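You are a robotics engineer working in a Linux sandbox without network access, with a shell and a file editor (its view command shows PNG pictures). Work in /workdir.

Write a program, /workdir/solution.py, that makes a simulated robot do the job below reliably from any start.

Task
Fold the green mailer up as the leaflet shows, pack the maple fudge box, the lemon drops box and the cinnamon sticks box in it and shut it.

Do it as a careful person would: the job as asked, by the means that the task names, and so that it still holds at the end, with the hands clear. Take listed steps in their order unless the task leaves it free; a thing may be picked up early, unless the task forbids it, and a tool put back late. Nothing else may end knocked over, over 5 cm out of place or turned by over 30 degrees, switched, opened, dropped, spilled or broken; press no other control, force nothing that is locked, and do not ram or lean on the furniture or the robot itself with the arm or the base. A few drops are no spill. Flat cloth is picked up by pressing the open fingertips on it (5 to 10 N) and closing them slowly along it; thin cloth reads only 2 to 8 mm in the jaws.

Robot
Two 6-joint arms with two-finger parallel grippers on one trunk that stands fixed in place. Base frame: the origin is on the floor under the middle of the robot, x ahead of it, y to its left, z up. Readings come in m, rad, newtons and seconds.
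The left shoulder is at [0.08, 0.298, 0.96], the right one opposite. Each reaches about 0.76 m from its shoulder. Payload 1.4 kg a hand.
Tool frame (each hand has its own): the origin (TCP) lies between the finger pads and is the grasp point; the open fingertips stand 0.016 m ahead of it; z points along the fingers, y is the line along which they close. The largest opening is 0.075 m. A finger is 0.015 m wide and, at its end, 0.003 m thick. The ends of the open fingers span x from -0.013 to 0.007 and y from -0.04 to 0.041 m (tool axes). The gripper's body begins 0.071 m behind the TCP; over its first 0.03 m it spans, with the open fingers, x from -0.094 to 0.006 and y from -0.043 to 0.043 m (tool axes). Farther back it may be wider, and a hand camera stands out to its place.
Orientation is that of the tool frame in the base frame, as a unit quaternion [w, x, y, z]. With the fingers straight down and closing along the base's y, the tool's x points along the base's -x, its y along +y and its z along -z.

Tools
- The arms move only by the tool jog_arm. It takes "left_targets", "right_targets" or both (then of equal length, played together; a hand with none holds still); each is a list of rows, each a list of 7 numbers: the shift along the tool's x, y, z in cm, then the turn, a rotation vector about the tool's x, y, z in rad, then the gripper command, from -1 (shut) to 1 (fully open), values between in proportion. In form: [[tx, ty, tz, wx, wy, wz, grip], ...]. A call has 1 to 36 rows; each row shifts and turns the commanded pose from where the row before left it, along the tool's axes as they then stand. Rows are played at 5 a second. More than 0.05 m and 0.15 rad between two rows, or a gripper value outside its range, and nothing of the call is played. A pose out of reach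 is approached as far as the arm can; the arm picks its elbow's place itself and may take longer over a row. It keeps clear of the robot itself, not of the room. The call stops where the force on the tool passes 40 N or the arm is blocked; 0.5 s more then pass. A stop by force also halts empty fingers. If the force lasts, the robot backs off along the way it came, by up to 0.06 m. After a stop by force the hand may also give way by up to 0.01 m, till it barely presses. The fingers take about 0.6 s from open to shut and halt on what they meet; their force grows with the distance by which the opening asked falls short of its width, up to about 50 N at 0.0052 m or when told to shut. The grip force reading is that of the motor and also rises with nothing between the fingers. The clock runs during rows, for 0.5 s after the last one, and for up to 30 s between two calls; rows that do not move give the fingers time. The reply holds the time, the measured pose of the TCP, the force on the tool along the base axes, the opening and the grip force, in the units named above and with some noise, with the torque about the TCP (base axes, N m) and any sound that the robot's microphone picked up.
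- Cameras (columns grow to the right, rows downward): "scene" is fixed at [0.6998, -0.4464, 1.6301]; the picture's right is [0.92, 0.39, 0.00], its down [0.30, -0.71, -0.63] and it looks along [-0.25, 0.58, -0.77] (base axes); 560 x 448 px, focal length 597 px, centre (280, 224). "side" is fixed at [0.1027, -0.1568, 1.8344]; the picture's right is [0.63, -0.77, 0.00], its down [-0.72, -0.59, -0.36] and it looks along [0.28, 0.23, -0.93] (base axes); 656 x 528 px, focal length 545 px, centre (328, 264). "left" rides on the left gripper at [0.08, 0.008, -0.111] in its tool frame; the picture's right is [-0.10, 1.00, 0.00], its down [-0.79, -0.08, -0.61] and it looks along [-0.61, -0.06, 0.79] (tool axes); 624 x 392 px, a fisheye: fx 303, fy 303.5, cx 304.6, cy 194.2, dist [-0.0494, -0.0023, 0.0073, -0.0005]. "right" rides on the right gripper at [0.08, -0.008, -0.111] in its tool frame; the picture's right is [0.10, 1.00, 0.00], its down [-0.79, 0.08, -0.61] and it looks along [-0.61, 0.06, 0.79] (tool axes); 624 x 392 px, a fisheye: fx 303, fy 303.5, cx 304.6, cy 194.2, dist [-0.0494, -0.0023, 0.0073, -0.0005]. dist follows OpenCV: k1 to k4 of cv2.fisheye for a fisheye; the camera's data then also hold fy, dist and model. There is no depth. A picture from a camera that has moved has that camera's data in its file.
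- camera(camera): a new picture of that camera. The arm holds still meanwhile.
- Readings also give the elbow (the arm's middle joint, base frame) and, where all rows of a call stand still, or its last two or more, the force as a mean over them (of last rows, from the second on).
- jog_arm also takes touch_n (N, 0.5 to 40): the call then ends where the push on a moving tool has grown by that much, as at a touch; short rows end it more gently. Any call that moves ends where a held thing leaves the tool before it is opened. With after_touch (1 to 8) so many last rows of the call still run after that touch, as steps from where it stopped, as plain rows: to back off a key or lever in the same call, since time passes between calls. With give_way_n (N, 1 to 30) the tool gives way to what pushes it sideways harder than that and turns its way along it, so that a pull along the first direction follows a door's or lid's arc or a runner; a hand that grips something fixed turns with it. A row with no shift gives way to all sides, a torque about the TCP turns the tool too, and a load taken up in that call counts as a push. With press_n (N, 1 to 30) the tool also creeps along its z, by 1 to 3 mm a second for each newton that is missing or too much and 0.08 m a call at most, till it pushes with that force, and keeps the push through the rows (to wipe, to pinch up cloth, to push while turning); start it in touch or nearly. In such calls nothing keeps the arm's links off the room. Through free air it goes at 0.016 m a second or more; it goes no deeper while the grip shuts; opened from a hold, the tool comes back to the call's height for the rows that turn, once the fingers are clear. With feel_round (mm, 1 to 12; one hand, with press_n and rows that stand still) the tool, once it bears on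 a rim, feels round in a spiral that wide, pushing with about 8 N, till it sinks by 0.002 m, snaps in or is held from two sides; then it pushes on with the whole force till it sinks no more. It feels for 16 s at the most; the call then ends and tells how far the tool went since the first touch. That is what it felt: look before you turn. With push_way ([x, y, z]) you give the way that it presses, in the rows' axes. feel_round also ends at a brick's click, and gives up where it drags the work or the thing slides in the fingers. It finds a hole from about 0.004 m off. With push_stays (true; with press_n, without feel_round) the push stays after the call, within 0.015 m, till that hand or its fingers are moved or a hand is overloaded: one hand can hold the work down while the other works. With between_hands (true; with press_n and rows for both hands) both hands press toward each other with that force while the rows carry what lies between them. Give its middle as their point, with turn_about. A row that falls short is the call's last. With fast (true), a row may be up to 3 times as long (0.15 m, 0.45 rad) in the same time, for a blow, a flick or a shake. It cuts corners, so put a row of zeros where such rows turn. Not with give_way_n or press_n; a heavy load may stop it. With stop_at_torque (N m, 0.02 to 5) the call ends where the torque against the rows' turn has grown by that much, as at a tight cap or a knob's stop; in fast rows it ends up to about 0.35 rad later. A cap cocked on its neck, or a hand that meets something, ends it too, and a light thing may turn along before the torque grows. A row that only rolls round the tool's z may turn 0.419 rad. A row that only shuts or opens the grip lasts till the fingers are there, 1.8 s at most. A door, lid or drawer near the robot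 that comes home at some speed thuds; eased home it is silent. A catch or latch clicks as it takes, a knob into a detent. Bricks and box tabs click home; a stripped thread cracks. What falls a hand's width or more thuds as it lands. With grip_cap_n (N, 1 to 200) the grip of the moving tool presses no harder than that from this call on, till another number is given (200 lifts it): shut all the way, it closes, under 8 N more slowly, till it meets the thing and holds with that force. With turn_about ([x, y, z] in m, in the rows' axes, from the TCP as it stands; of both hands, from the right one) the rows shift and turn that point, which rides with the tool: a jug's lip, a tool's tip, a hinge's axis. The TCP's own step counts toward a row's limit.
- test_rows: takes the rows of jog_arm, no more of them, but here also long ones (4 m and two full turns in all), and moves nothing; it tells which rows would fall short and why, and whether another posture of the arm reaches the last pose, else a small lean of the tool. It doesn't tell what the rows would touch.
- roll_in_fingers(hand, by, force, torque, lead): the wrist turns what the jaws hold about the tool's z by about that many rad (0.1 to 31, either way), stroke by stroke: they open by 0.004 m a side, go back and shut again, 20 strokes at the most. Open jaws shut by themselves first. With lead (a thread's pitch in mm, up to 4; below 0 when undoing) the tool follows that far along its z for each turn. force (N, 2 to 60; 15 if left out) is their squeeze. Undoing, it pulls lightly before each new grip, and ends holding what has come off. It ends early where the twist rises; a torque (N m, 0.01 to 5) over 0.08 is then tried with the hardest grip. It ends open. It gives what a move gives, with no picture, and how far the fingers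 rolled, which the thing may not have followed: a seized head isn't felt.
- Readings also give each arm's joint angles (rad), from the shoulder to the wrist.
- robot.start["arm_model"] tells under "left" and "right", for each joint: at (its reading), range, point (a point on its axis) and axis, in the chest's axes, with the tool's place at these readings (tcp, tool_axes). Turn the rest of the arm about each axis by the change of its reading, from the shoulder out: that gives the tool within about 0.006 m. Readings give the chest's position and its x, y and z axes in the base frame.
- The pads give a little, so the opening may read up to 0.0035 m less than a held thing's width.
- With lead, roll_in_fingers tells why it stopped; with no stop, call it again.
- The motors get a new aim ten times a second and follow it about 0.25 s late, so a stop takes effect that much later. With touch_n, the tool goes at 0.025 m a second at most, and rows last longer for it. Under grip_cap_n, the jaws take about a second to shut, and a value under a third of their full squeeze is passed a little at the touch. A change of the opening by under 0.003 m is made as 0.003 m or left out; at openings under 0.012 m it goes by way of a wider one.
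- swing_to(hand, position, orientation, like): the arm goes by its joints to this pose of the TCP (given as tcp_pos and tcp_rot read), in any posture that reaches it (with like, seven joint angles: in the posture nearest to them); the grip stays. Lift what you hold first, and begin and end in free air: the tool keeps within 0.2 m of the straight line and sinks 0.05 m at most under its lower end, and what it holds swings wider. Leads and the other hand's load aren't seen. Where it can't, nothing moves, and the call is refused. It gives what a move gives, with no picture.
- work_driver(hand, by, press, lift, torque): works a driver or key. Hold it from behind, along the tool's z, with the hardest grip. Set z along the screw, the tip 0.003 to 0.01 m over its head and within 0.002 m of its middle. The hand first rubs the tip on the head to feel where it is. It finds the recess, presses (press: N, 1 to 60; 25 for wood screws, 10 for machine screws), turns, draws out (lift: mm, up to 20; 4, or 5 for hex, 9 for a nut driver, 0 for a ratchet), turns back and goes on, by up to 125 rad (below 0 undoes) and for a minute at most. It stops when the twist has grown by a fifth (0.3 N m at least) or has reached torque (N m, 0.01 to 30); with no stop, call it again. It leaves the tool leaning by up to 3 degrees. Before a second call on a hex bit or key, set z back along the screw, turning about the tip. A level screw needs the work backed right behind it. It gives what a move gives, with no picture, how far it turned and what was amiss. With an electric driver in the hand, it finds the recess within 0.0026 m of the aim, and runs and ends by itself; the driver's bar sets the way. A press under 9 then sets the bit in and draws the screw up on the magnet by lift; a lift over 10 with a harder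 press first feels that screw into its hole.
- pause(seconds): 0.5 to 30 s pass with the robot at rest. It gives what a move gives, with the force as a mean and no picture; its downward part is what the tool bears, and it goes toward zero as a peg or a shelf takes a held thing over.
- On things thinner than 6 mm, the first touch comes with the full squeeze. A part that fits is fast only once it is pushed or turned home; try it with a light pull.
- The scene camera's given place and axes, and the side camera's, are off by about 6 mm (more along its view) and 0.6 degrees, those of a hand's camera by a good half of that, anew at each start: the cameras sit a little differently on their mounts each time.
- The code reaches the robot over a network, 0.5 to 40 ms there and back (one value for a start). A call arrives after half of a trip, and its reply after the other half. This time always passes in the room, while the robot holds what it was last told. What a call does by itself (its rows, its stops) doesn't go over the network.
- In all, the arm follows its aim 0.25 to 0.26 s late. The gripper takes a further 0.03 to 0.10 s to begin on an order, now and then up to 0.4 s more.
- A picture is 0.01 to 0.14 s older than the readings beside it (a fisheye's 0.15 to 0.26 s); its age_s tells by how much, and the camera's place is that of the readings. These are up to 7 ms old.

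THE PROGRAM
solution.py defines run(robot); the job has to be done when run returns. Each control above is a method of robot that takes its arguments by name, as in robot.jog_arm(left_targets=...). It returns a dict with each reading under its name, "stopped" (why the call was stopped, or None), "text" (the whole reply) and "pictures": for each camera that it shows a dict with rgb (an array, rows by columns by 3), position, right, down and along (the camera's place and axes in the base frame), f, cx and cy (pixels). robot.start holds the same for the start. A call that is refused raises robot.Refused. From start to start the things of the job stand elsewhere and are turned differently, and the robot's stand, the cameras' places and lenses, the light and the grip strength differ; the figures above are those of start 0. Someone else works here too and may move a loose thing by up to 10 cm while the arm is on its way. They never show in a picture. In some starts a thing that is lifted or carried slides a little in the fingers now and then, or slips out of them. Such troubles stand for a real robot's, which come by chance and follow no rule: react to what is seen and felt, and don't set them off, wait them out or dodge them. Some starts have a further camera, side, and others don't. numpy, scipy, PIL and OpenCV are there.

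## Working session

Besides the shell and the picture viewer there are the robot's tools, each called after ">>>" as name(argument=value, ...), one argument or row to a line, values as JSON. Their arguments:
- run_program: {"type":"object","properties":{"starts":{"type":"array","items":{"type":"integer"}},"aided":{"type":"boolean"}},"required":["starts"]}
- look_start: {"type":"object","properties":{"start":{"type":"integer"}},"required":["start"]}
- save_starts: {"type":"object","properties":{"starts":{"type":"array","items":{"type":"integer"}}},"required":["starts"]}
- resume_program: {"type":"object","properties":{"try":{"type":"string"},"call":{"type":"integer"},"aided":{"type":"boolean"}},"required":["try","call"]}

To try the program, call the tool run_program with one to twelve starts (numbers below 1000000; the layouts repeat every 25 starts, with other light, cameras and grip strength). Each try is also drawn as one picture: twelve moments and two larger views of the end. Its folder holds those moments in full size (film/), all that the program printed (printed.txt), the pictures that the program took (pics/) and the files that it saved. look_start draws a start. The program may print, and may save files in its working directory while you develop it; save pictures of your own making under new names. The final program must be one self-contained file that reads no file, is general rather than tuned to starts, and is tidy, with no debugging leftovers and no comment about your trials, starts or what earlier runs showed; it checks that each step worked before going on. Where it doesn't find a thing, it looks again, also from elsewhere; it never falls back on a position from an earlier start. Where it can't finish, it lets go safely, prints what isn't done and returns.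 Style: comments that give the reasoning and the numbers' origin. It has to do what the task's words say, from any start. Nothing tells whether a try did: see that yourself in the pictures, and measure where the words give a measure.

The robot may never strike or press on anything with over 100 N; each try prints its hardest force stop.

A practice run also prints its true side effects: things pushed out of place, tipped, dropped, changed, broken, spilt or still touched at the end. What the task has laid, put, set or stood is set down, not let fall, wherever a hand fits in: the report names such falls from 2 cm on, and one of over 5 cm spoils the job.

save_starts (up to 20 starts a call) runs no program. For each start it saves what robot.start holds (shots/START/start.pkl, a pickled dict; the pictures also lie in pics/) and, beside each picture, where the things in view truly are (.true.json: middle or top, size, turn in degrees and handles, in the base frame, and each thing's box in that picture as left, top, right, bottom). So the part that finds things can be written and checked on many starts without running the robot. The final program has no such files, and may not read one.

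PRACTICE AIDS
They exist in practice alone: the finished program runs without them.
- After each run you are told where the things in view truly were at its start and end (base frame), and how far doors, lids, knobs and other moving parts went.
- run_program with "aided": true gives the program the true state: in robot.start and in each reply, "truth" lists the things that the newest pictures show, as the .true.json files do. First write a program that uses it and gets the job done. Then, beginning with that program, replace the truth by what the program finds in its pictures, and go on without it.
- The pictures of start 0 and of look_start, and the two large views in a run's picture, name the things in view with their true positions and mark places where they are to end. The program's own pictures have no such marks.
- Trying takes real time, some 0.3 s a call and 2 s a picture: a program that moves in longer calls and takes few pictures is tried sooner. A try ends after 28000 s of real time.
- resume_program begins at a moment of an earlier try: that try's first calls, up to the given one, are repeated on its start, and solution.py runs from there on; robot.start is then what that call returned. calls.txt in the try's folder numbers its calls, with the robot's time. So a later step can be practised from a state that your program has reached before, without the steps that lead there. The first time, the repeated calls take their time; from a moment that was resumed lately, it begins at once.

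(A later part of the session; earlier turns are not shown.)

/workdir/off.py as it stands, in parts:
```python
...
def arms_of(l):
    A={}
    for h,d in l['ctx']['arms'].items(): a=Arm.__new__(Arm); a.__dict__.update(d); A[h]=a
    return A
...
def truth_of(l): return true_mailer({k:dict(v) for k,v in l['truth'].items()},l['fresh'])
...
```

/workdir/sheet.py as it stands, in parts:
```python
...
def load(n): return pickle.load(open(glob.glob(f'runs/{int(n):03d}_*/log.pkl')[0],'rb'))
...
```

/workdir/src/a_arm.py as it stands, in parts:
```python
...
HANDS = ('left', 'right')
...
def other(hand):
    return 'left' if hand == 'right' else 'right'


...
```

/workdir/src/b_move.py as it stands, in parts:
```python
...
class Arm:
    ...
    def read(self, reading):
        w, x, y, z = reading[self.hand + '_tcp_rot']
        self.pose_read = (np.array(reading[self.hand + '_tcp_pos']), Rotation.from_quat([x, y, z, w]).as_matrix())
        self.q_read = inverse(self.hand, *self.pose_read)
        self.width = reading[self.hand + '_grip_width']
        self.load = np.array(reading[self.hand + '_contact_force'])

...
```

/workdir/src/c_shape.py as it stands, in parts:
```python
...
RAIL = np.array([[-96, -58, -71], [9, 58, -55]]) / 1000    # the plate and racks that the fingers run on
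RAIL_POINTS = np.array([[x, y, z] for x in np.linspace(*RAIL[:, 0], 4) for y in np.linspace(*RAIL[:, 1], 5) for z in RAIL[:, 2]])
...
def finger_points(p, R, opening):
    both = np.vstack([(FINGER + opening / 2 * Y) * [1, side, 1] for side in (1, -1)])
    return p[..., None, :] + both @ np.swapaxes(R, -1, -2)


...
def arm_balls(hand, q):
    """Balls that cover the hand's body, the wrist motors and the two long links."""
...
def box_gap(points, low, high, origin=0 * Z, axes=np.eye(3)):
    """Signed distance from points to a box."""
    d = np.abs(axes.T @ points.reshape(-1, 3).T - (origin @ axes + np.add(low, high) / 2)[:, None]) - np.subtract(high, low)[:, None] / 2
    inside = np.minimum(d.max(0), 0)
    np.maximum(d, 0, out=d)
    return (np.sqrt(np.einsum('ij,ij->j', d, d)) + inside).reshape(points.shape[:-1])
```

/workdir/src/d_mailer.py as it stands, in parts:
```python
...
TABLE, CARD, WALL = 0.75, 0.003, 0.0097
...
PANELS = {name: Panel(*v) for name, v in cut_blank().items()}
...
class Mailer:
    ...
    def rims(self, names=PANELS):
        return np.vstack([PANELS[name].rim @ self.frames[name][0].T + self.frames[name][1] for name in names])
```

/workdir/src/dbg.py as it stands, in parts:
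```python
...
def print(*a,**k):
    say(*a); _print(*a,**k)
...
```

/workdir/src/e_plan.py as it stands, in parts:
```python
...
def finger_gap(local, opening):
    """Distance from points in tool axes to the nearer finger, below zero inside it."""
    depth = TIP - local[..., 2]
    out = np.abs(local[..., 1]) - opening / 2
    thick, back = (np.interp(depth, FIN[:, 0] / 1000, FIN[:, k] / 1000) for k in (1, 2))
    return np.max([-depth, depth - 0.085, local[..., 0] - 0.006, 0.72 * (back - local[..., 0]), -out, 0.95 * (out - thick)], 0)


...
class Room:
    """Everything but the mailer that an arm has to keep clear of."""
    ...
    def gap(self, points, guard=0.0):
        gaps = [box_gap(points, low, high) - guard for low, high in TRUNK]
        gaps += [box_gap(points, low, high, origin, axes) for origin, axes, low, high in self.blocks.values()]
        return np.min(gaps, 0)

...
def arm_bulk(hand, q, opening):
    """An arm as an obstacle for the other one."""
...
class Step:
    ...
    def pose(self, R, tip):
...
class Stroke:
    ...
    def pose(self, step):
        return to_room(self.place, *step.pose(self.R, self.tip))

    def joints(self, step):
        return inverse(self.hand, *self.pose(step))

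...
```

```bash
cd /workdir && cat src/f_see.py
```

```text
# ------------------------------------------------------------------ seeing
# One Kalman filter holds the mailer's state, each arm's joint errors (a lasting part,
# and a passing part that changes with the posture) and each camera's seat on its mount.
CAMERAS = ('left', 'right', 'scene', 'side')
MAILER = slice(0, 6 + len(CREASES))
LASTING = {hand: slice(MAILER.stop + 12 * k, MAILER.stop + 12 * k + 6) for k, hand in enumerate(HANDS)}
PASSING = {hand: slice(s.stop, s.stop + 6) for hand, s in LASTING.items()}
MOUNT = {name: slice(MAILER.stop + 24 + 6 * k, MAILER.stop + 30 + 6 * k) for k, name in enumerate(CAMERAS)}
PASSING_SIZE = np.array([4, 6, 8, 9, 6, 8]) / 1000
LENS = np.array([0.0805, 0.008, -0.111])
# The fingers' outline as their own camera sees it (mm; y from the pad's face).
FINGER_OUTLINE = np.array([[6, 11.0, -19], [6, 7.9, -10], [5.5, 2.5, 16], [5.5, 0, 16], [-5, 0, 16], [-22.3, 0, -4], [-28, 0, -12]]) / 1000


class View:
    """A picture, and the camera's pose as the filter corrects it."""

    def __init__(self, name, picture, arms, state):
        self.name, self.data = name, picture
        r, g, b = np.moveaxis(gaussian_filter(picture['rgb'].astype(np.float32), (0.7, 0.7, 0)), -1, 0)
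        self.light = (r + g + b) / 3
        self.excess = g - (r + b) / 2
        self.green = (g - r) / (self.light + 15)    # card about 0.4, grey 0, wood below 0
        self.tint = (r - g + 1j * (g - b)) / (np.maximum(r, g) + 8)    # the colour without its brightness
        self.read = arms[name].seat if name in HANDS else camera_pose(picture)
        self.arms = {hand: (arm.q_read - arm.slack(), arm.width) for hand, arm in arms.items()}
        self.place(state)
        self.depth = self.robot_depth()

    def like(self, tint, within):
        """From 1 for a colour down to -1 for any that is so far from it."""
        return np.clip(3 - 4 * np.abs(self.tint - tint) / within, -1, 1).astype(np.float32)

    def place(self, state):
        self.joints = {hand: q + state[LASTING[hand]] + state[PASSING[hand]] for hand, (q, _) in self.arms.items()}
        p, R = self.read
        if self.name in HANDS:
            self.tool = forward(self.name, self.joints[self.name])
            p, R = self.tool[0] + self.tool[1] @ p, self.tool[1] @ R
        mount = state[MOUNT[self.name]]
        self.eye, self.axes = p + R @ mount[:3], R @ turn(mount[3:])

    def project(self, points):
        d = self.data
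        x, y, z = np.moveaxis((points - self.eye) @ self.axes, -1, 0)
        if 'dist' not in d:
            z = np.maximum(z, 1e-3)
            return np.stack([d['cx'] + d['f'] * x / z, d['cy'] + d['f'] * y / z], -1)
        r = np.maximum(np.hypot(x, y), 1e-9)
        a = np.minimum(np.arctan2(r, z), 1.5)
        s = a * np.polyval([*d['dist'][::-1], 1], a * a) / r
        return np.stack([d['cx'] + d['f'] * x * s, d['cy'] + d['fy'] * y * s], -1)

    def rays(self, pixels):
        d = self.data
        u = (pixels - [d['cx'], d['cy']]) / [d['f'], d.get('fy', d['f'])]
        r = np.maximum(np.linalg.norm(u, axis=-1, keepdims=True), 1e-9)
        a = np.arctan(r)
        if 'dist' in d:
            for _ in range(6):
                a = r / np.polyval([*d['dist'][::-1], 1], a * a)
        return np.concatenate([u / r * np.sin(a), np.cos(a)], -1) @ self.axes.T

    def sample(self, image, pixels):
        return map_coordinates(image, [pixels[..., 1], pixels[..., 0]], order=1, mode='nearest')

    def robot_depth(self, pad=0.006):
        """For every fourth row and column, how far the view is free of the robot."""
        rows, columns = self.light.shape
        rays = self.rays(np.mgrid[:columns:4, :rows:4].T.astype(float))
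        depth = np.where(rays @ self.axes[:, 2] > 0.5, 9.0, 0)    # a fisheye's picture ends at 60 degrees
        for hand, q in self.joints.items():
            opening = self.arms[hand][1]
            centres, radii = arm_bulk(hand, q, opening)
            if hand == self.name:
                centres, radii = (a[len(HAND_BALLS):] for a in arm_balls(hand, q))
                p, R = self.tool[:2]
                mask = np.zeros((rows, columns), np.uint8)
                plate = np.array([[x, y, z] for x in (0.008, -0.094) for y in (-0.062, 0.062) for z in (-0.056, -0.097)])
                for part in (*np.split(finger_points(p, R, opening), 2), p + plate @ R.T):
                    cv2.fillConvexPoly(mask, cv2.convexHull(self.project(part).astype(np.int32)), 1)
                mask[mask[:, columns // 2].argmax() if opening > 0.03 else rows * 5 // 6:] = 1
                depth[mask[::4, ::4] > 0] = 0
            along = rays @ (centres - self.eye).T
            met = (along > 0) & (dot(centres - self.eye, centres - self.eye) - along ** 2 < (radii + pad) ** 2)
            depth = np.minimum(depth, np.where(met, along - radii, 9).min(-1))
        for low, high in TRUNK:
            a, b = (np.array(low) - self.eye) / rays, (np.array(high) + pad - self.eye) / rays
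            enter, leave = np.minimum(a, b).max(-1), np.maximum(a, b).min(-1)
            depth = np.where((enter < leave) & (leave > 0), np.minimum(depth, enter), depth)
        return cv2.erode(depth, np.ones((3, 3), np.uint8))

    def shows(self, points, pixels=None):
        """Which points are in the picture and not behind the robot."""
        pixels = self.project(points) if pixels is None else pixels
        rows, columns = self.light.shape
        u, v = np.moveaxis(pixels, -1, 0)
        free = self.depth[np.clip(v + 2, 0, rows - 1).astype(int) // 4, np.clip(u + 2, 0, columns - 1).astype(int) // 4]
        return (u > 4) & (v > 4) & (u < columns - 5) & (v < rows - 5) & (dot(points - self.eye, points - self.eye) < np.maximum(free, 0) ** 2)

    def values(self, image, points):
        """An image's values at points in the room, and zero where they cannot be seen."""
        pixels = self.project(points)
        return self.sample(image, pixels) * self.shows(points, pixels)

    def covered(self, mailer):
        """A mask of the mailer, a little too large."""
        mask = np.zeros(self.light.shape, np.uint8)
        for name in PANELS:
            cv2.fillConvexPoly(mask, cv2.convexHull(self.project(mailer.rims([name])).clip(-999, 1999).astype(np.int32)), 1)
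        return cv2.dilate(mask, np.ones((9, 9), np.uint8))

    def hits(self, mailer, pixels):
        """The nearest panel along each pixel's ray (-1 for none), and how far off it is."""
        rays = self.rays(pixels)
        which, far = np.full(rays.shape[:-1], -1), np.full(rays.shape[:-1], 9.0)
        for k, (name, panel) in enumerate(PANELS.items()):
            R, t = mailer.frames[name]
            eye, way = (self.eye - t) @ R, rays @ R
            for z in (-CARD / 2, CARD / 2):
                s = (z - eye[2]) / (way[..., 2] + 1e-12)
                hit = (s > 0) & (s < far) & (panel.outside(eye + s[..., None] * way) < 1e-4)
                which[hit], far[hit] = k, s[hit]
        return which, far

    def camera_motion(self, points):
        """How points seem to move, for each entry of the filter that moves this camera."""
        moves = np.zeros((len(points), MOUNT['side'].stop, 3))
        moves[:, MOUNT[self.name]] = -np.concatenate([self.axes.T + 0 * points[:, None], np.cross(self.axes.T, (points - self.eye)[:, None])], 1)
        if self.name in HANDS:
            moves[:, LASTING[self.name]] = moves[:, PASSING[self.name]] = -np.cross(self.tool[3], points[:, None] - self.tool[2])
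        return moves

    def slope(self, points, normals):
        """Pixels along each normal for a metre along each base axis."""
        return dot((self.project(points[:, None] + 1e-4 * np.eye(3)) - self.project(points)[:, None]) / 1e-4, normals[:, None])

    def normals(self, points, along, outward):
        pixels = self.project(points)
        t = unit(self.project(points + 1e-4 * along) - pixels + 1e-12)
        n = np.c_[t[:, 1], -t[:, 0]]
        return pixels, n * np.sign(dot(self.project(points + 1e-4 * outward) - pixels, n) + 1e-15)[:, None]


def rim_samples():
    rows = []
    for k, (name, panel) in enumerate(PANELS.items()):
        for j, (a, e, n) in enumerate(zip(panel.corners, panel.edges, panel.normals)):
            count = int(np.linalg.norm(e) / 0.005)
            rows += [[k, 10 * k + j, *(a + e * (i + 0.5) / count), *unit(e), *n] for i in range(count) if count > 1]
    rows = np.array(rows)
    beyond = rows[:, 2:5] + 0.0003 * rows[:, 8:11]    # a crease is where the flat blank goes on
    creased = [any(PANELS[n].outside(point) < 0 and (PANELS[n].parent == name or PANELS[name].parent == n) for n in PANELS)
               for point, name in zip(beyond, np.array(list(PANELS))[rows[:, 0].astype(int)])]
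    rows = np.c_[rows, creased]
    notch = (np.abs(rows[:, 2]) < 0.014) & (rows[:, 3] < -0.12)
    tabs = (np.abs(rows[:, 2]) > 0.24) & (np.abs(np.abs(rows[:, 3]) - 0.03) < 0.014)
    return rows[~notch & ~tabs]


RIM = rim_samples()


class Edges:
    """The mailer's edges that a view should show, each with its line of search."""

    def __init__(self, view, mailer):
        panel = RIM[:, 0].astype(int)
        R, t = (np.array([mailer.frames[name][k] for name in PANELS])[panel] for k in (0, 1))
        points, along, outward = (np.einsum('nij,nj->ni', R, RIM[:, k:k + 3]) for k in (2, 5, 8))
        points += t
        pixels, normals = view.normals(points, along, outward)
        # of the card's two faces, the one that lies farther out in the picture makes the outline
        thick = R[:, :, 2] * CARD / 2
        points += thick * np.sign(np.where(RIM[:, 11], dot(view.project(points + thick) - pixels, normals), dot(view.eye - points, thick)))[:, None]
        pixels = view.project(points)
        far = np.linalg.norm(points - view.eye, axis=1)
        (inside, near), (outside, beyond) = (view.hits(mailer, pixels + d * normals) for d in (-1.5, 2.5))
        free = (outside < 0) & (view.hits(mailer, pixels + 6 * normals)[0] < 0)
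        keep = view.shows(points) & (inside >= 0) & (near > far - 0.012) & free
        self.points, self.pixels, self.normals, self.far = points[keep], pixels[keep], normals[keep], far[keep]
        self.panel, self.edge, self.free = panel[keep], RIM[keep, 1].astype(int), free[keep]
        moves = view.camera_motion(self.points)
        moves[:, :3], moves[:, 3:6] = np.eye(3), np.cross(np.eye(3), (self.points - mailer.frames['floor'][1])[:, None])
        names = np.array(list(PANELS))[self.panel]
        for name in CREASES:
            R, t = mailer.frames[name]
            moved = np.isin(names, SUBTREE[name])
            moves[moved, INDEX[name]] = np.cross(mailer.hinge(name), self.points[moved] - t - R @ PANELS[name].crease)
        self.slopes = np.einsum('nij,nj->ni', moves, view.slope(self.points, self.normals))


def find_steps(view, image, pixels, normals, reach):
    """Along each normal, the likeliest step from card to something else: its offset, and whether there is one."""
    s = np.arange(-reach.max(initial=0) // 1 - 3, reach.max(initial=0) + 3.6, 0.5)
    line = pixels[:, None] + normals[:, None] * s[:, None]
    green, excess = view.sample(image, line), view.sample(view.excess, line)
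    rows, columns = view.light.shape
    inside = np.all((line > 1) & (line < [columns - 2, rows - 2]), -1)
    mid, before, after = s[4:-4], green[:, :-8], green[:, 8:]
    drop = np.clip(before, -0.3, 0.35) - np.clip(after, -0.3, 0.35)
    fall = excess[:, 3:-5] - excess[:, 5:-3]
    peak = (fall >= np.roll(fall, 1, 1)) & (fall >= np.roll(fall, -1, 1)) & inside[:, :-8] & inside[:, 8:]
    score = drop * peak * (before > 0.12) * (after < 0.55 * before) * (np.abs(mid) <= reach[:, None]) * (drop > 0.15)
    k = np.clip((score * np.exp(-(mid / reach[:, None]) ** 2)).argmax(1), 1, len(mid) - 2)
    n = np.arange(len(k))
    a, b, c = fall[n, k - 1], fall[n, k], fall[n, k + 1]
    return mid[k] + np.clip(0.25 * (c - a) / np.maximum(2 * b - a - c, 1e-6), -0.5, 0.5), score[n, k] > 0


class Tracker:
    def __init__(self, arms):
        self.arms = arms
        size = np.zeros(MOUNT['side'].stop)
        size[MAILER] = [0.02, 0.02, 0.0003, 0.001, 0.001, 0.1] + [0.002] * len(CREASES)
        for name in CAMERAS:    # the task's figures for the mounts; for the joints, its 2 to 6 degrees
            size[MOUNT[name]] = np.array([0.006, 0.006, 0.009, 0.0105, 0.0105, 0.0105]) * (0.6 if name in HANDS else 1)
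        for hand in HANDS:
            size[LASTING[hand]], size[PASSING[hand]] = [0.02, 0.03, 0.04, 0.04, 0.04, 0.04], PASSING_SIZE
        self.state, self.spread = np.zeros(len(size)), np.diag(size ** 2)
        self.posture = {hand: arms[hand].q_read for hand in HANDS}

    @property
    def mailer(self):
        return Mailer(self.state[MAILER])

    def sigma(self, name):
        return np.sqrt(self.spread[INDEX[name], INDEX[name]]) / DEG

    def reset(self, index, value, size):
        self.state[index] = value
        self.spread[index] = self.spread[:, index] = 0
        self.spread[index, index] = size ** 2

    def expect(self, angles, size):
        for name, angle in angles.items():
            self.reset(INDEX[name], angle * DEG, size * DEG)

    def loosen(self, shift, angle):
        """The mailer may have slid by so many metres and turned by so many degrees."""
        for k, size in ((0, shift), (1, shift), (5, angle * DEG)):
            self.spread[k, k] += size ** 2

    def moved_to(self, place):
        for k, value, size in zip((0, 1, 5), place, (0.008, 0.008, 0.07)):
            self.reset(k, value, size)

    def tip(self, angle):
        """With its back wall only a little up, the free blank tips over until its heavier lid lies on the table."""
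        values = PANELS['back'].crease[1] * np.sin(angle), *(-angle * self.mailer.axes[:2, 0])
        self.loosen(0.01 * abs(np.hypot(*self.state[3:5]) - angle), 0)
        for k, value, size in zip((2, 3, 4), values, (0.0003 + 0.01 * angle, 0.001 + 0.1 * angle, 0.001 + 0.1 * angle)):
            self.reset(k, value, size)

    def flatten(self, point):
        """Fingertips press on the blank, and on the inner wall that may lie there."""
        name = 'inner ' + 'LR'[int(point[0] > 0)]
        self.pressed = {name: min(self.mailer.angle(name), 10)} if abs(point[0]) > 0.17 else {}    # what such a crease springs back to
        self.expect(dict.fromkeys(self.pressed, 0), 1)
        self.tip(0)

    def unflatten(self):
        self.expect(self.pressed, 4)

    def follow_arms(self):
        for hand, arm in self.arms.items():
            moved = np.abs(arm.q_read - self.posture[hand])
            keep = np.exp(-np.minimum(moved, 0.02) * 10 - moved.sum() / 2)
            s = PASSING[hand]
            self.state[s] *= keep
            self.spread[s] *= keep[:, None]
            self.spread[:, s] *= keep
            self.spread[s, s] += np.diag((1 - keep ** 2) * PASSING_SIZE ** 2)
            self.posture[hand], arm.error = arm.q_read, self.state[LASTING[hand]] + self.state[s]

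    def solve(self, state, slopes, offsets, sigmas, groups, scale):
        """One robust Gauss-Newton step. Samples along one edge share their errors, so they count as three."""
        share = np.minimum(1, 3 / np.bincount(groups)[groups]) / sigmas ** 2
        wanted = offsets + slopes @ (state - self.state)
        prior, left = np.linalg.inv(self.spread), offsets
        for k in range(6):
            weight = share / (1 + (left / np.maximum(scale / 1.5 ** k, sigmas)) ** 2) ** 2
            spread = np.linalg.inv(prior + slopes.T * weight @ slopes)
            change = spread @ (slopes.T @ (weight * wanted))
            left = wanted - slopes @ change
        return self.state + change, spread, left

    def fit(self, views, state=None, rounds=7):
        """Fits the model's edges to the pictures. Gives state, spread and, by panel, the edge samples expected and found."""
        state, spread = self.state if state is None else state, self.spread
        for k in range(rounds):
            parts = []
            for n, view in enumerate(views):
                view.place(state)
                e = Edges(view, Mailer(state[MAILER]))
                pixel = view.data['f'] / e.far / 1000    # pixels to a millimetre
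                doubt = np.sqrt(np.maximum(dot(e.slopes @ (spread + self.spread / 4 ** k), e.slopes), 0))
                reach = np.clip(2.5 * doubt + 2 + pixel, 3, 40)
                offsets, found = find_steps(view, view.green, e.pixels, e.normals, reach)
                parts.append((e.slopes, offsets, np.hypot(0.4, 0.45 * pixel), e.edge + 200 * n, reach, found, e.panel))
            slopes, offsets, sigmas, groups, reach, found, panel = map(np.concatenate, zip(*parts))
            good = found.copy()
            if found.any():
                state, spread, left = self.solve(state, slopes[found], offsets[found], sigmas[found], groups[found], reach[found])
                good[found] = np.abs(left) < 3 * sigmas[found]
                self.left = np.median(np.abs(left))
        return state, spread, np.bincount(panel, minlength=len(PANELS)), np.bincount(panel[good], minlength=len(PANELS))

    def accept(self, state, spread):
        self.state, self.spread = state, (spread + spread.T) / 2
        self.follow_arms()

    def fit_fingers(self, view):
        """Finds a hand camera's seat from its own open fingertips, seen against the card."""
        state, opening = self.state, view.arms[view.name][1]
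        # the dark fingers mirror some green, so here the plain excess of green tells card from finger
        card = 0.35 * view.excess / max(10, np.percentile(view.excess[120:240, 180:440], 75))
        t = np.linspace(0.1, 0.9, 6)[:, None]
        local = np.vstack([a + (b - a) * t for a, b in zip(FINGER_OUTLINE, FINGER_OUTLINE[1:])])
        along = np.repeat(np.diff(FINGER_OUTLINE, axis=0), len(t), 0)
        local, along, inward = (np.vstack([v * [1, s, 1] for s in (1, -1)]) for v in
                                (local + opening / 2 * Y, along, [0, 0.005, -0.02] - local))
        groups, shift = np.arange(len(local)) // len(t), np.zeros((len(local), 2))
        for k, reach in enumerate((4, 4, 3, 3)):
            view.place(state)
            p, R = view.tool[:2]
            points = p + local @ R.T
            pixels, normals = view.normals(points, along @ R.T, inward @ R.T)
            if k == 0:
                tries = np.stack(np.meshgrid(np.arange(-32, 33), np.arange(-26, 27)), -1).reshape(-1, 1, 2)
                fit = np.clip(view.sample(card, pixels + tries - 2 * normals) - view.sample(card, pixels + tries + 2 * normals), -0.3, 0.3)
                shift = np.vstack([np.broadcast_to(tries[half.sum(1).argmax()], (half.shape[1], 2)) for half in np.split(fit, 2, 1)])
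            offsets, found = find_steps(view, card, pixels + shift, normals, np.full(len(local), float(reach)))
            offsets, shift = offsets + dot(shift, normals), 0 * shift
            if min(half.mean() for half in np.split(found, 2)) < 0.5:
                return False
            slopes = np.einsum('nij,nj->ni', view.camera_motion(points), view.slope(points, normals))
            slopes[:, :MOUNT['left'].start] = 0
            state, spread, left = self.solve(state, slopes[found], offsets[found], np.full(found.sum(), 0.9), groups[found], np.full(found.sum(), 60.0 if k == 0 else 4.0))
        self.finger_left = np.array([np.mean(left[groups[found] == g]) if np.any(groups[found] == g) else np.nan for g in range(12)])
        if np.median(np.abs(left)) > 1:
            return False
        self.accept(state, spread)
        return True
```

```bash
cd /workdir && cat src/f_things.py; cat off.py; cat lib.py; cat t17.py
```

```text
# ------------------------------------------------- finding things on the table
def sweep(views, images, model, weights, centre, reach, cell, yaws):
    """Lays a model's points at every place of a grid, and sums the images' weighted values there. Gives the best sum and its place."""
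    n, m = int(reach / cell), int(np.linalg.norm(model[:, :2], axis=1).max() / cell) + 1
    grid = centre[:2] + cell * np.mgrid[-n - m:n + m + 1, -n - m:n + m + 1].transpose(1, 2, 0)
    heights, level = np.unique(np.round(model[:, 2] / cell) * cell if np.ptp(model[:, 2]) > 0.02 else model[:, 2], return_inverse=True)
    layers = [sum(view.values(image, np.dstack([grid, np.full(grid.shape[:2], z)])) for view, image in zip(views, images)) for z in heights]
    best = -np.inf, None
    for yaw in yaws:
        cells = m + np.round(model @ turn(yaw * Z).T / cell).astype(int)
        sums = sum(w * layers[k][i:i + 2 * n + 1, j:j + 2 * n + 1] for w, k, (i, j, _) in zip(weights, level, cells))
        i, j = np.unravel_index(sums.argmax(), sums.shape)
        if sums[i, j] > best[0]:
            best = sums[i, j], np.r_[grid[m + i, m + j], yaw]
    return best


def search(views, images, model, weights, centre, reach, cell, yaws):
    _, place = sweep(views, images, model, weights, centre, reach, cell, yaws)
    return sweep(views, images, model, weights, place, 1.5 * cell, cell / 3, place[2] + (yaws[1] - yaws[0]) * np.linspace(-1, 1, 9))


def contrast(inside, outside):
    """A model that scores 1 for each view in which an image is 1 at some points and -1 at others."""
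    return np.vstack([inside, outside]), np.r_[np.full(len(inside), 0.5 / len(inside)), np.full(len(outside), -0.5 / len(outside))]


def outline(length, width, z, step=0.01):
    """Points round a rectangle, and the way outward at each."""
    parts = [(np.c_[np.linspace(-a, a, 2 + int(2 * a / step)), np.full(2 + int(2 * a / step), b)][1:-1] @ turn(k * np.pi / 2 * Z)[:2], k)
             for k, (a, b) in enumerate([(length / 2, width / 2), (width / 2, length / 2)] * 2)]
    return np.vstack([p for p, _ in parts]) + z * Z, np.vstack([0 * p + turn(k * np.pi / 2 * Z)[1] for p, k in parts])


def find_mailer(views, mailer, reach, yaws):
    """Wherever it stands, all of the card must look green."""
    own = mailer.placed()
    model = np.vstack([(0.85 * panel.corners + 0.15 * panel.middle) @ own.frames[name][0].T + own.frames[name][1] for name, panel in PANELS.items()])
    images = [np.clip((view.green - 0.15) / 0.1, -1, 1) for view in views]
    weights = np.full(len(model), 1 / len(model))
    if not own.state[6:].round(1).any():    # round a flat blank, nothing is green
        ring = np.unique(np.round((RIM[::3, 2:5] + 0.025 * RIM[::3, 8:11]) / 0.01), axis=0) * 0.01 + TABLE * Z
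        model, weights = contrast(model, ring[own.gap(ring, PANELS) > 0.015])
    return search(views, images, model, weights, mailer.place, reach, 0.012, yaws)


# The leaflet is 0.42 by 0.3 m and leans back on a stand. It is known by its three rows of green drawings.
LEAFLET_LEAN = turn(-29.3 * DEG * X)


def leaflet_block(place):
    return np.r_[place[:2], TABLE], axes_of(place) @ LEAFLET_LEAN, np.array([-0.222, -0.008, 0]), np.array([0.222, 0.12, 0.31])


def find_leaflet(views, mailer):
    drawings = [[x + dx, 0, z] for x in (-137, -3, 133) for z in (48, 134, 217) for dx in (-12, 12)]
    paper = [[x, 0, z] for x in (-200, -70, 65, 200) for z in (48, 134, 217)] + [[x, 0, 275] for x in (-137, -3, 133)]
    model = contrast(*(np.array(points) / 1000 @ LEAFLET_LEAN.T + TABLE * Z for points in (drawings, paper)))
    images = [np.where(view.green > 0.08, 1 - view.covered(mailer), -1.0 * (np.abs(view.tint) < 0.13)) for view in views]
    return search(views, images, *model, mailer.place, 0.55, 0.015, np.arange(-180, 180, 6) * DEG)


BOARD = (0.15, 0.26, 0.016)    # that the boxes lie on
ON_BOARD = TABLE + BOARD[2]


def find_board(views, near):
    """It is lighter than the table."""
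    images = [np.clip(4 * np.log((view.light + 10) / 135), -1.5, 1.5) for view in views]
    rim, out = outline(*BOARD[:2], ON_BOARD)
    return search(views, images, *contrast(rim - 0.006 * out, rim + 0.008 * out), near, 0.13, 0.006, np.arange(0, 180, 4) * DEG)


def find_table_edge(views, mailer, yaw):
    """A point of the table's front edge, and the way onto the table. Where no edge shows, the table may end right at the blank."""
    along, way, _ = turn(yaw * Z).T
    feet = mailer.origin + ((mailer.rims() - mailer.origin) @ way).min() * way - np.arange(0, 0.12, 0.003)[:, None] * way
    lines = feet[:, None] + np.linspace(-0.3, 0.4, 50)[:, None] * along
    scores = sum(np.mean(view.values(image, lines + 0.008 * way) - view.values(image, lines - 0.008 * way), 1) / 2
                 for view in views for image in [view.like(0.25 + 0.17j, 0.15)])
    return feet[scores.argmax() if scores.max() > 0.25 else 0], way


def box_image(view, box):
    """The boxes' colours are fuller than any wood's (0.65 against 0.4), and their hues tell them apart."""
    full = (view.tint.real + view.tint.imag - 0.54) / 0.13
    return np.minimum(full, 5 - np.abs(np.angle(view.tint) / DEG - box.hue) / 4).clip(-1, 1)


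def find_box(views, box, near, reach, bottoms):
    """By its colour, which must end at its outline. Gives score, place and the height that it lies at."""
    images = [cv2.morphologyEx(box_image(view, box), cv2.MORPH_CLOSE, np.ones((5, 5))) for view in views]    # closes the lettering
    inside = np.array(list(itertools.product(np.linspace(-0.9, 0.9, 11), np.linspace(-0.8, 0.8, 5), [0]))) * box.half
    model, weights = contrast(inside, outline(box.length + 0.018, box.width + 0.018, 0)[0])
    return max(((*search(views, images, model + (z + 0.7 * BOX_HEIGHT) * Z, weights, near, reach, 0.006, np.arange(0, 180, 8) * DEG), z)
                for z in bottoms), key=lambda found: found[0])


def fit_box(views, box, place, bottom):
    """Moves the box's outline onto the edge of its colour. Gives the contrast there, the place and the height."""
    images, (rim, out) = [box_image(view, box) for view in views], outline(box.length, box.width, 0, 0.005)

    def blur(x, gap):
        points, ways = to_room(x[:3] / [1, 1, 0.05], rim + x[3] * Z), out @ turn(x[2] / 0.05 * Z).T
        total = 0
        for view, image in zip(views, images):
            edge = points + BOX_HEIGHT * Z * (dot(ways, view.eye - points) < 0)[:, None]    # a side that shows has the same colour
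            total += 0.5 * np.mean(view.shows(edge) * (view.sample(image, view.project(edge + gap * ways)) - view.sample(image, view.project(edge - gap * ways))))
        return total
    x = np.r_[place * [1, 1, 0.05], bottom]
    for gap in (0.006, 0.003, 0.0015):
        x = minimize(blur, x, (gap,), 'Nelder-Mead', options={'initial_simplex': x + gap * np.vstack([np.eye(4), -np.ones(4) / 4]), 'xatol': 1e-4}).x
    return -blur(x, 0.003), x[:3] / [1, 1, 0.05], x[3]
from lib import *
import sys
def arms_of(l):
    A={}
    for h,d in l['ctx']['arms'].items(): a=Arm.__new__(Arm); a.__dict__.update(d); A[h]=a
    return A
def tracker_of(l):
    A=arms_of(l); t=Tracker(A); t.state=l['ctx']['state'].copy(); t.spread=l['ctx']['spread'].astype(float); return t
def view_of(l,t): return View(l['kw']['camera'],l['pic'],t.arms,t.state)
def truth_of(l): return true_mailer({k:dict(v) for k,v in l['truth'].items()},l['fresh'])
def pics(run): return [l for l in load(run) if l['pic'] is not None and 'ctx' in l]
import glob as _g
for _f in sorted(_g.glob('/workdir/src/[a-w]_*.py'))+['/workdir/src/dbg.py']: exec(compile(open(_f).read(),_f,'exec'))
from tt import truth,start
from sheet import load,sheet
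def overlay(view,M,k=2):
    im=cv2.resize(view.data['rgb'],None,fx=k,fy=k,interpolation=cv2.INTER_CUBIC); e=Edges(view,M)
    for u,f in zip(e.pixels,e.free): cv2.circle(im,(int((u[0]+.5)*k),int((u[1]+.5)*k)),1,(255,0,255) if f else (255,255,0),-1)
    return im
_JI=Job.__init__
def _ji(self,steps,options,tips,*a,**k):
    self.all=(options,np.broadcast_to(tips,(len(options),3))); _JI(self,steps,options,tips,*a,**k)
Job.__init__=_ji
def why(job,n=3):
    O,T=job.all; S=np.array([hand_room(*s.pose(O,T),s.opening,s.mailer,s.touch) for s in job.steps]); print('best per step',(S.max(1)*1000).round(0))
    for k in np.argsort(-S.min(0))[:n]:
        print(' z',O[k][:,2].round(2),'x',O[k][:,0].round(2),(S[:,k]*1000).round(0))
        s=job.steps[S[:,k].argmin()]; p,R=s.pose(O[k],T[k]); c=p+HAND_BALLS[:,:3]@R.T; f=finger_points(p,R,s.opening)
        out={}
        for nme in PANELS:
            a=(s.mailer.gap(c,[nme])-HAND_BALLS[:,3]); b=min(s.mailer.gap(f,[nme]).min(),finger_gap((s.mailer.rims([nme])-p)@R,s.opening).min())
            if a.min()<0.008: out[nme+' ball%d'%a.argmin()]=round(a.min()*1000)
            if b<0.004: out[nme]=round(b*1000)
        print('   ',out,'table',round((f[:,2].min()-TABLE)*1000),round(((c[:,2]-HAND_BALLS[:,3]).min()-TABLE)*1000))
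def reach(job,r,hand,P,n=2,rest=None):
    "per step: joint room (rad) and clearance (mm) of the best options"
    Q=np.array([inverse(hand,*to_room(P,p,R)) for p,R in job.poses]); J=joint_room(Q)
    C=np.array([r.clearance(hand,q,s.opening,rest,s.mailer,P) for q,s in zip(Q,job.steps)])
    for k in np.argsort(-C.min(0))[:n]:
        i=C[:,k].argmin(); print(hand,'z',job.options[k][:,2].round(2),'x',job.options[k][:,0].round(2),(C[:,k]*1000).round(0),'q',Q[i,k].round(2))
from off import *
for run in sys.argv[1:]:
    P=[l for l in pics(run) if l['kw']['camera'] in HANDS]; OUT=[]; last=P[-1]['ctx']
    for l in P:
        h=l['kw']['camera']; t=tracker_of(l); M=truth_of(l)
        if l['truth']['green mailer']['tilt']>0.6 or 'look_round' in l['ctx']['by']: continue
        sz=np.full(len(t.state),1e-4); sz[MAILER]=[.0004,.0004,.0002,.001,.001,.004]+[(0.7 if tname(n) in l['fresh'] else 4 if abs(M.angle(n))>0.5 else 1)*DEG for n in CREASES]
        t.state[MAILER]=M.state; t.state[MOUNT[h]]=last['state'][MOUNT[h]]; t.state[LASTING[h]]=last['state'][LASTING[h]]; t.state[PASSING[h]]=0
        sz[PASSING[h]]=0.02; sz[MOUNT[h]]=[.002]*3+[.005]*3; t.spread=np.diag(sz**2); v=view_of(l,t); st,sp,e,f=t.fit([v])
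        ix=np.r_[PASSING[h],MOUNT[h]]; a=t.arms[h]; off=np.r_[t.state[LASTING[h]]-a.slack(),np.zeros(6)]; S=np.linalg.inv(sp[np.ix_(ix,ix)]); S0=np.diag(sz[ix]**-2.)
        if f.sum()>40 and f.sum()>.7*e.sum(): OUT.append(dict(hand=h,n=l['n'],q=a.q_read,lead=a.lead,H=S-S0,b=S@(st[ix]+off)-S0@(t.state[ix]+off),mu=st[ix]+off,sig=np.sqrt(np.diag(sp)[ix]),mount=(last['state'][MOUNT[h]],last['spread'][MOUNT[h],MOUNT[h]]),f=f.sum(),e=e.sum()))
    pickle.dump(OUT,open(f'jt{run}.pkl','wb'))
    for o in OUT: print(o['hand'][0],o['n'],f"{o['f']}/{o['e']}",o['q'].round(2),(o['mu'][:6]*1000).round(),(o['sig'][:6]*1000).round())
```

```bash
cd /workdir && grep -v "look \| arc:" runs/058_*/notes.txt | cut -c1-170 | head -150
```

```text
CKPT survey call 0 clock 0.0 wall 0
survey 3.62 [np.float64(2.23), np.float64(2.78), np.float64(3.92)]
CKPT calib call 17 clock 31.0 wall 24
fingers left True
fingers right True
CKPT F call 37 clock 67.2 wall 49
relocate [0.399 0.183] -44 []
CKPT F0 call 37 clock 67.2 wall 49
--- front raise_front left 2
  45 touch: off [2 1 2] w 74.8 F [1 0 7]  moved [0 4 1]
  47 shut: off [1 -1 1] w 70.5 F [0 -1 21]  moved [0 2 1]
  49 rolled: off [12 14 -20] rot [3 -4 -1] F [-1 -2 2] front=4 moved [1 1 2]
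  52 faces: off [8 -9 1] F [-4 -4 14] front=1 moved [1 2 1]
  54 over: off [10 -7 1] F [-3 -4 9]  moved [1 2 1]
     64 {'front': 4}
--- front raise_front left 2
  72 touch: off [3 0 0] w 75.1 F [2 1 4] front=4
  74 shut: off [2 -4 -1] w 68.3 F [-1 2 22]  moved [0 -3 0]
  76 rolled: off [4 -1 0] w 67.2 F [-3 -3 12] front=54 moved [0 -3 0]
  80 shut: off [3 -6 0] w 62.9 F [-1 -6 15] front=23 moved [0 -5 0]
  82 rolled: off [5 -1 0] w 59.7 F [-4 -3 12] front=74 moved [0 -5 0]
  90 faces: off [8 -9 -1] w 2.7 F [-3 -4 12] front=86 moved [1 -8 0]
  92 over: off [11 -2 4] w 10.3 F [-1 -4 12] front=121 moved [4 -1 1]
     102 {'front': 69}
CKPT Fr call 102 clock 192.1 wall 160
CKPT A call 102 clock 192.1 wall 160
relocate [0.348 0.206] -89 ['left']
  110 hold: off [1 2 -1] w 2.4 F [-5 -2 3] front=69 moved [0 3 0]
  111 slid: off [-2 4 -2] w 2.4 F [4 1 -1] front=67 moved [-56 10 -48]
     121 {}
CKPT A0 call 121 clock 219.2 wall 190
--- inner L pinch left 12
  130 touch: off [1 -2 3] w 75.1 F [-1 -2 7] 
  132 shut: off [1 -1 1] w 72.4 F [-2 2 21] 
  134 rolled: off [4 2 1] w 64.8 F [-1 -3 10] topL=5 innerL=46 moved [2 1 0]
     143 {'inner L': 22}
CKPT A1 call 143 clock 254.8 wall 220
--- inner R pinch left 12
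  157 touch: off [0 0 1] w 74.8 F [3 2 6] Ft [-7 -7 -1] topL~-1 innerL~22
  159 shut: off [0 -1 -1] w 68.0 F [1 0 22] Ft [-7 -7 -1] 
  161 rolled: off [-2 0 -1] w 65.1 F [2 0 11] Ft [-2 -6 0] topR=6 innerR=45
     170 {'inner R': 21}
CKPT A2 call 170 clock 292.5 wall 250
--- back pinch left 9
  178 touch: off [-1 -2 2] w 74.8 F [-2 -3 5] topR=-1 innerR=21
  180 shut: off [-4 1 -2] w 69.9 F [2 4 22]  moved [0 2 0]
  182 rolled: off [-11 -18 -24] rot [-5 2 -2] F [1 0 6] back=9 TILT9 moved [-3 5 -1]
     191 {'back': 9}
--- back pinch left 9
  202 touch: off [1 -3 1] w 74.8 F [1 -1 4] Ft [0 -3 0]  TILT4
  204 shut: off [1 -3 -2] w 69.9 F [-1 4 21] 
  206 rolled: off [-1 -8 -4] w 63.2 F [0 2 12] back=57 beL=3 moved [-1 -7 0]
     215 {'back': 21}
CKPT A3 call 215 clock 370.9 wall 316
  223 hold: off [-4 0 1] w 69.9 F [-2 5 21] back=21 beL=1 topL=-6 innerL=7 moved [-2 -3 0]
--- back swing right 12
  229 grip: off [0 1 0] w 2.2 F [4 -9 3] Ft [-10 28 -2] wingR=21 moved [0 4 0]
  lag right 81 [0.01 0.09 0.02 0.14 -0.21 0.04]
  lag right 85 [0 0.09 0.03 0.14 -0.21 0.03]
  lag right 87 [0 0.09 0.03 0.15 -0.21 0.03]
  lag right 89 [0 0.09 0.03 0.16 -0.21 0.04]
  261 peak7: off [-4 -6 12] rot [1 2 3] w 2.2 F [6 -3 19] Ft [-5 1 -9] outerL=-1 moved [0 -8 -3]
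     272 {'back': 58, 'lid': 1}
CKPT A4 call 272 clock 444.1 wall 390
  lag right 159 [0 0.12 0.08 0.32 -0.02 -0.01]
Stopped: stopped in row 5 (right hand): the arm was blocked (hand on something 
  lag right 111 [-0.01 0.09 0.05 0.23 -0.02 0.03]
  282 hold: off [-2 -5 -4] w 69.9 F [0 -3 18] back=58 lid=1 topL~-2 innerL~12 wingR=-4 outerR=-1 topR=-6 innerR=7
--- back swing_over left 7
  287 grip: off [2 -10 0] rot [-3 -1 0] w 2.2 F [-1 -2 6] back=40 lid=49 wingL=3 moved [-1 10 -2]
  320 peak7: off [-3 0 -4] w 2.4 F [0 8 3] Ft [2 -11 3] back~158 lid=-64 beL=-68 beR=-68 wingR=-5 moved [-1 5 -1]
     330 {'back': 89, 'lid': -30, 'back ear L': -40, 'back ear R': -40}
CKPT A5 call 330 clock 511.8 wall 454
--- front push_over left 11
  362 peak7: off [0 4 -2] F [4 -5 0] Ft [-1 7 -3] front=158 feL=-66 feR=-66
     372 {'front': 95, 'front ear L': -39, 'front ear R': -39}
CKPT A6 call 372 clock 554.8 wall 492
--- back ear L push left 7
  405 peak3: off [-3 2 0] w 49.7 F [1 -2 0] 
     415 {'back ear L': 85}
CKPT A7 call 415 clock 605.4 wall 539
--- front ear L push left 6
  442 peak3: off [-1 2 -1] F [-1 3 0] Ft [3 -2 -1] front=82 feL=143
     452 {'front ear L': 84}
CKPT A8 call 452 clock 642.3 wall 575
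--- back nudge left 11
  463 nudged: off [-2 7 4] F [-2 8 2] Ft [2 -5 -2] 
     471 {'back': 91}
CKPT A9 call 471 clock 665.8 wall 598
--- front nudge left 10
  480 nudged: off [1 -5 0] F [-1 -6 0] Ft [2 4 2] 
     488 {'front': 92}
CKPT A10 call 488 clock 682.4 wall 615
--- outer L roll_strip left 11
table 0.0024
  521 shut: off [3 2 3] w 17.0 F [0 -2 1] Ft [-2 4 1] 
  525 shut: off [2 -1 4] w 13.2 F [-2 0 2] topL=74 innerL=99 TILT2
  529 shut: off [-1 0 2] w 9.2 F [0 0 -5] topL=69 innerL=109
  KEY 536 heard click, click
  lag left 36 [-0.01 0.13 0.04 -0.21 -0.04 0.05]
Stopped: stopped in row 1 (left hand): the force on the tool passed its limit a
  lag right 111 [0 0.09 0.06 0.21 -0.04 -0.02]
  537 down21 clicks 2: off [-2 -1 -4] w 8.9 F [1 -3 5] topL=80 innerL=100 outerR=-0
     547 {'outer L': 90, 'top L': 80, 'inner L': 99, 'front ear L': 90, 'back ear L': 90, 'front': 88, 'back': 88}
CKPT Ar call 547 clock 743.3 wall 679
CKPT B call 548 clock 745.8 wall 681
relocate [0.349 0.19] -86 ['left']
  558 hold: off [-1 0 -1] w 2.4 F [2 -3 0] Ft [-2 -8 6] lid~-31 topR=-2 innerR=12 moved [-3 -2 -1]
  559 slid: off [-2 0 0] w 2.4 F [-3 -3 0] Ft [-4 -8 6]  moved [16 -3 8]
     570 {}
CKPT B0 call 570 clock 778.3 wall 710
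  578 hold: off [2 -1 -3] w 8.9 F [-1 1 11] 
--- back ear R push right 5
  lag right 28 [-0.01 0.06 0.01 -0.07 -0.07 0.02]
Stopped: stopped in row 1 (right hand): the force on the tool passed its limit 
While folding the back ear R: the hand was held up.
     613 {'back ear R': 73}
While folding the back ear R: no place at which the back ear R can be folded.
     621 {'back ear R': 73}
While folding the back ear R: no place at which the back ear R can be folded.
     626 {'back ear R': 73}
While folding the back ear R: no place at which the back ear R can be folded.
     631 {'back ear R': 73}
FAILED the back ear R does not stay folded
calls 631 wall 810
```

```bash
cd /workdir && sed -n '/CKPT B0/,/613/p' runs/058_*/notes.txt | cut -c1-190; sed -n '/CKPT A6/,/CKPT A7/p' runs/058_*/notes.txt | cut -c1-190; ls runs/058_*/ runs/058_*/film; grep -n "" runs/058_*/calls.txt | sed -n '585,604p' | cut -c1-220
```

```text
CKPT B0 call 570 clock 778.3 wall 710
   look left 135/164 [1.1 -2.1 0.3] [0.1 0.5 -0.1]
  578 hold: off [2 -1 -3] w 8.9 F [-1 1 11] 
--- back ear R push right 5
   look right 70/74 [4.2 4 6.6] [0.7 0.3 0.1]
  588 arc: off [3 -3 1] w 50.0 F [-3 6 -3] Ft [-1 2 4] outerL=90 beR=-37
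  590 arc: off [-1 3 2] w 50.0 F [-3 8 -2] Ft [4 -9 4] beR=-25
  591 arc: off [0 2 3] w 50.0 F [-2 8 -2] Ft [5 -12 3] beR=-9
  592 arc: off [1 6 1] w 50.2 F [-3 8 -2] Ft [4 -11 3] beR=4
  593 arc: off [0 3 2] w 50.0 F [-2 6 -2] Ft [5 -12 3] beR=25
  594 arc: off [-1 3 1] w 50.2 F [-2 6 -2] Ft [3 -7 3] beR=45
  595 arc: off [5 2 0] w 50.0 F [-1 7 -1] Ft [2 -6 2] beR=56 topR=-0
  597 arc: off [6 -3 -1] w 50.0 F [1 6 2] Ft [-1 -3 -1] beR=74
  599 arc: off [-10 -6 5] w 50.0 F [-1 2 0] Ft [-3 1 -4] beR=112
  601 arc: off [-5 -14 2] rot [-3 1 2] w 50.0 F [11 -7 17] Ft [-5 3 -7] beR=121
  lag right 28 [-0.01 0.06 0.01 -0.07 -0.07 0.02]
Stopped: stopped in row 1 (right hand): the force on the tool passed its limit 
  604 arc: off [-14 3 12] rot [3 2 1] w 49.7 F [-1 0 0] beR=133 moved [-9 11 5]
While folding the back ear R: the hand was held up.
     613 {'back ear R': 73}
CKPT A6 call 372 clock 554.8 wall 492
--- back ear L push left 7
   look left 74/75 [-0.8 1.7 -2.5] [0.1 -0.2 -0.1]
  382 arc: off [0 0 0] w 50.0 F [-3 7 -2] Ft [6 -9 2] front~95 feL~-39 feR=-39
  384 arc: off [-1 0 1] w 50.0 F [-3 6 -2] Ft [3 -3 1] beL=-24
  385 arc: off [-1 5 0] w 50.0 F [-2 8 -3] Ft [3 -3 1] beL=-12
  386 arc: off [-2 5 -2] w 50.0 F [-2 6 -2] Ft [4 -5 2] beL=8
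  387 arc: off [-3 2 -2] w 50.0 F [-2 7 -2] Ft [3 -3 2] beL=31
  388 arc: off [-4 3 -2] w 50.0 F [-4 5 -3] Ft [3 -3 2] beL=47
  389 arc: off [-2 -4 0] w 50.0 F [-4 3 -2] Ft [4 -3 1] beL=74
  391 arc: off [1 -1 0] w 49.7 F [-3 3 -2] Ft [4 -3 2] back~85 beL=95 topR=-4
  393 arc: off [0 -1 0] w 49.7 F [-3 2 -2] Ft [4 -3 2] back=83 beL=113 TILT2
  395 arc: off [4 -4 0] w 49.7 F [-3 2 -4] Ft [4 -3 3] back=79 beL=131
  397 arc: off [4 -2 2] w 49.7 F [-2 0 2] Ft [3 0 1] back=75 beL=145 outerR=-3
  405 peak3: off [-3 2 0] w 49.7 F [1 -2 0] 
     415 {'back ear L': 85}
CKPT A7 call 415 clock 605.4 wall 539
runs/058_start8/:
calls.txt
ck_A.pkl
ck_A0.pkl
ck_A1.pkl
ck_A10.pkl
ck_A2.pkl
ck_A3.pkl
ck_A4.pkl
ck_A5.pkl
ck_A6.pkl
ck_A7.pkl
ck_A8.pkl
ck_A9.pkl
ck_Ar.pkl
ck_B.pkl
ck_B0.pkl
ck_F.pkl
ck_F0.pkl
ck_Fr.pkl
ck_calib.pkl
ck_survey.pkl
film
film.png
log.pkl
notes.txt
pics
printed.txt
solution.py

runs/058_start8/film:
00_0s.png
01_43s.png
02_95s.png
03_150s.png
04_226s.png
05_322s.png
06_455s.png
07_534s.png
08_634s.png
09_715s.png
10_828s.png
11_859s.png
585:585 803.3 s jog_arm
586:586 804.3 s jog_arm
587:587 805.2 s jog_arm
588:588 805.9 s jog_arm
589:589 806.9 s jog_arm
590:590 807.6 s jog_arm
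591:591 808.5 s jog_arm
592:592 809.4 s jog_arm
593:593 810.3 s jog_arm
594:594 811.2 s jog_arm
595:595 812.1 s jog_arm
596:596 813.0 s jog_arm
597:597 813.8 s jog_arm
598:598 814.7 s jog_arm
599:599 815.4 s jog_arm
600:600 816.3 s jog_arm
601:601 817.0 s jog_arm
602:602 817.9 s jog_arm
603:603 819.1 s jog_arm
604:604 820.2 s jog_arm
```

```bash
cd /workdir && cat > t18.py <<'E'
from off import *
L=load(sys.argv[1]); P=[l for l in L if 'ctx' in l and l['n']<int(sys.argv[2])][-1]; A=arms_of(P)
for l in L:
    if int(sys.argv[2])<=l['n']<=int(sys.argv[3]):
        M=truth_of(l); out={}
        for h in HANDS: A[h].read(l['r'])
        h=sys.argv[4]; a=A[h]; p,R=a.pose(); c,r=arm_balls(h,a.joints()); f=finger_points(p,R,a.width); rail=p+RAIL_POINTS@R.T
        for n in PANELS:
            g=M.gap(c,[n])-r; b=min(M.gap(f,[n]).min(),finger_gap((M.rims([n])-p)@R,a.width).min()); ra=box_gap((M.rims([n])-p)@R,*RAIL).min()
            if g.min()<.012: out[n+' b%d'%g.argmin()]=round(g.min()*1000)
            if b<.008: out[n+' f']=round(b*1000)
            if ra<.012: out[n+' rail']=round(ra*1000)
        o=A[other(h)]; B=arm_bulk(o.hand,o.joints(),o.width); Bm=arm_bulk(h,a.joints(),a.width); D=cdist(Bm[0],B[0])-Bm[1][:,None]-B[1]
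        print(l['n'],(M.axes.T@a.load).round(0),(M.axes.T@o.load).round(0),(M.axes.T@np.array(l['r'][h+'_torque'])).round(1),out,'other',round(D.min()*1000),np.unravel_index(D.argmin(),D.shape),'table',round((f[:,2].min()-TABLE)*1000),'trunk',round((Room().gap(c)-r)[:-2].min()*1000),a.q_read.round(2))
E
python t18.py 58 598 604 right | sed 's/np.int64//g'
```

```text
598 [2 3 5] [-1 1 14] [-0.4 -0.3 0] {'back ear R f': -1, 'outer R f': 0} other 114 ((17), (0)) table 3 trunk 97 [0.86 0.64 1.9 0.16 0.02 -1.78]
599 [-1 2 0] [0 0 14] [-0.1 0.1 0] {'back ear R f': 2, 'outer R f': 2} other 108 ((17), (0)) table 5 trunk 85 [0.9 0.64 1.93 0.03 -0.02 -1.75]
600 [9 -5 11] [-1 1 13] [-0.5 -0.3 0.1] {'floor f': 6, 'back ear R f': 3, 'outer R f': -1} other 110 ((17), (0)) table 2 trunk 72 [0.92 0.66 1.92 -0.01 -0.08 -1.66]
601 [11 -7 17] [-1 1 13] [-0.7 -0.5 0.1] {'floor f': 6, 'back ear R f': 4, 'outer R f': -1} other 113 ((17), (0)) table 1 trunk 64 [0.94 0.66 1.91 -0.01 -0.13 -1.6]
602 [6 -8 18] [-2 1 11] [-0.7 -0.6 0] {'floor f': 6, 'front ear R rail': 11, 'back ear R f': 5, 'outer R f': -1} other 113 ((34), (0)) table 1 trunk 57 [0.98 0.66 1.91 -0.08 -0.25 -1.5]
603 [3 -4 9] [-1 0 4] [-0.3 -0.2 0] {'floor f': 2, 'front b1': 8, 'front rail': 10, 'front ear R b0': 7, 'front ear R rail': 9, 'back ear R f': 4, 'outer R f': -1} other 107 ((34), (0)) table 1 trunk 67 [0.99 0.7 1.92 -0.23 -0.32 -1.45]
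604 [-1 0 0] [-4 2 8] [0 0 0] {'floor f': 2, 'front b1': 10, 'front rail': 9, 'front ear R b0': 7, 'front ear R rail': 8, 'back ear R f': 3, 'outer R f': 0} other 105 ((34), (0)) table 3 trunk 66 [0.99 0.69 1.91 -0.22 -0.32 -1.45]
```

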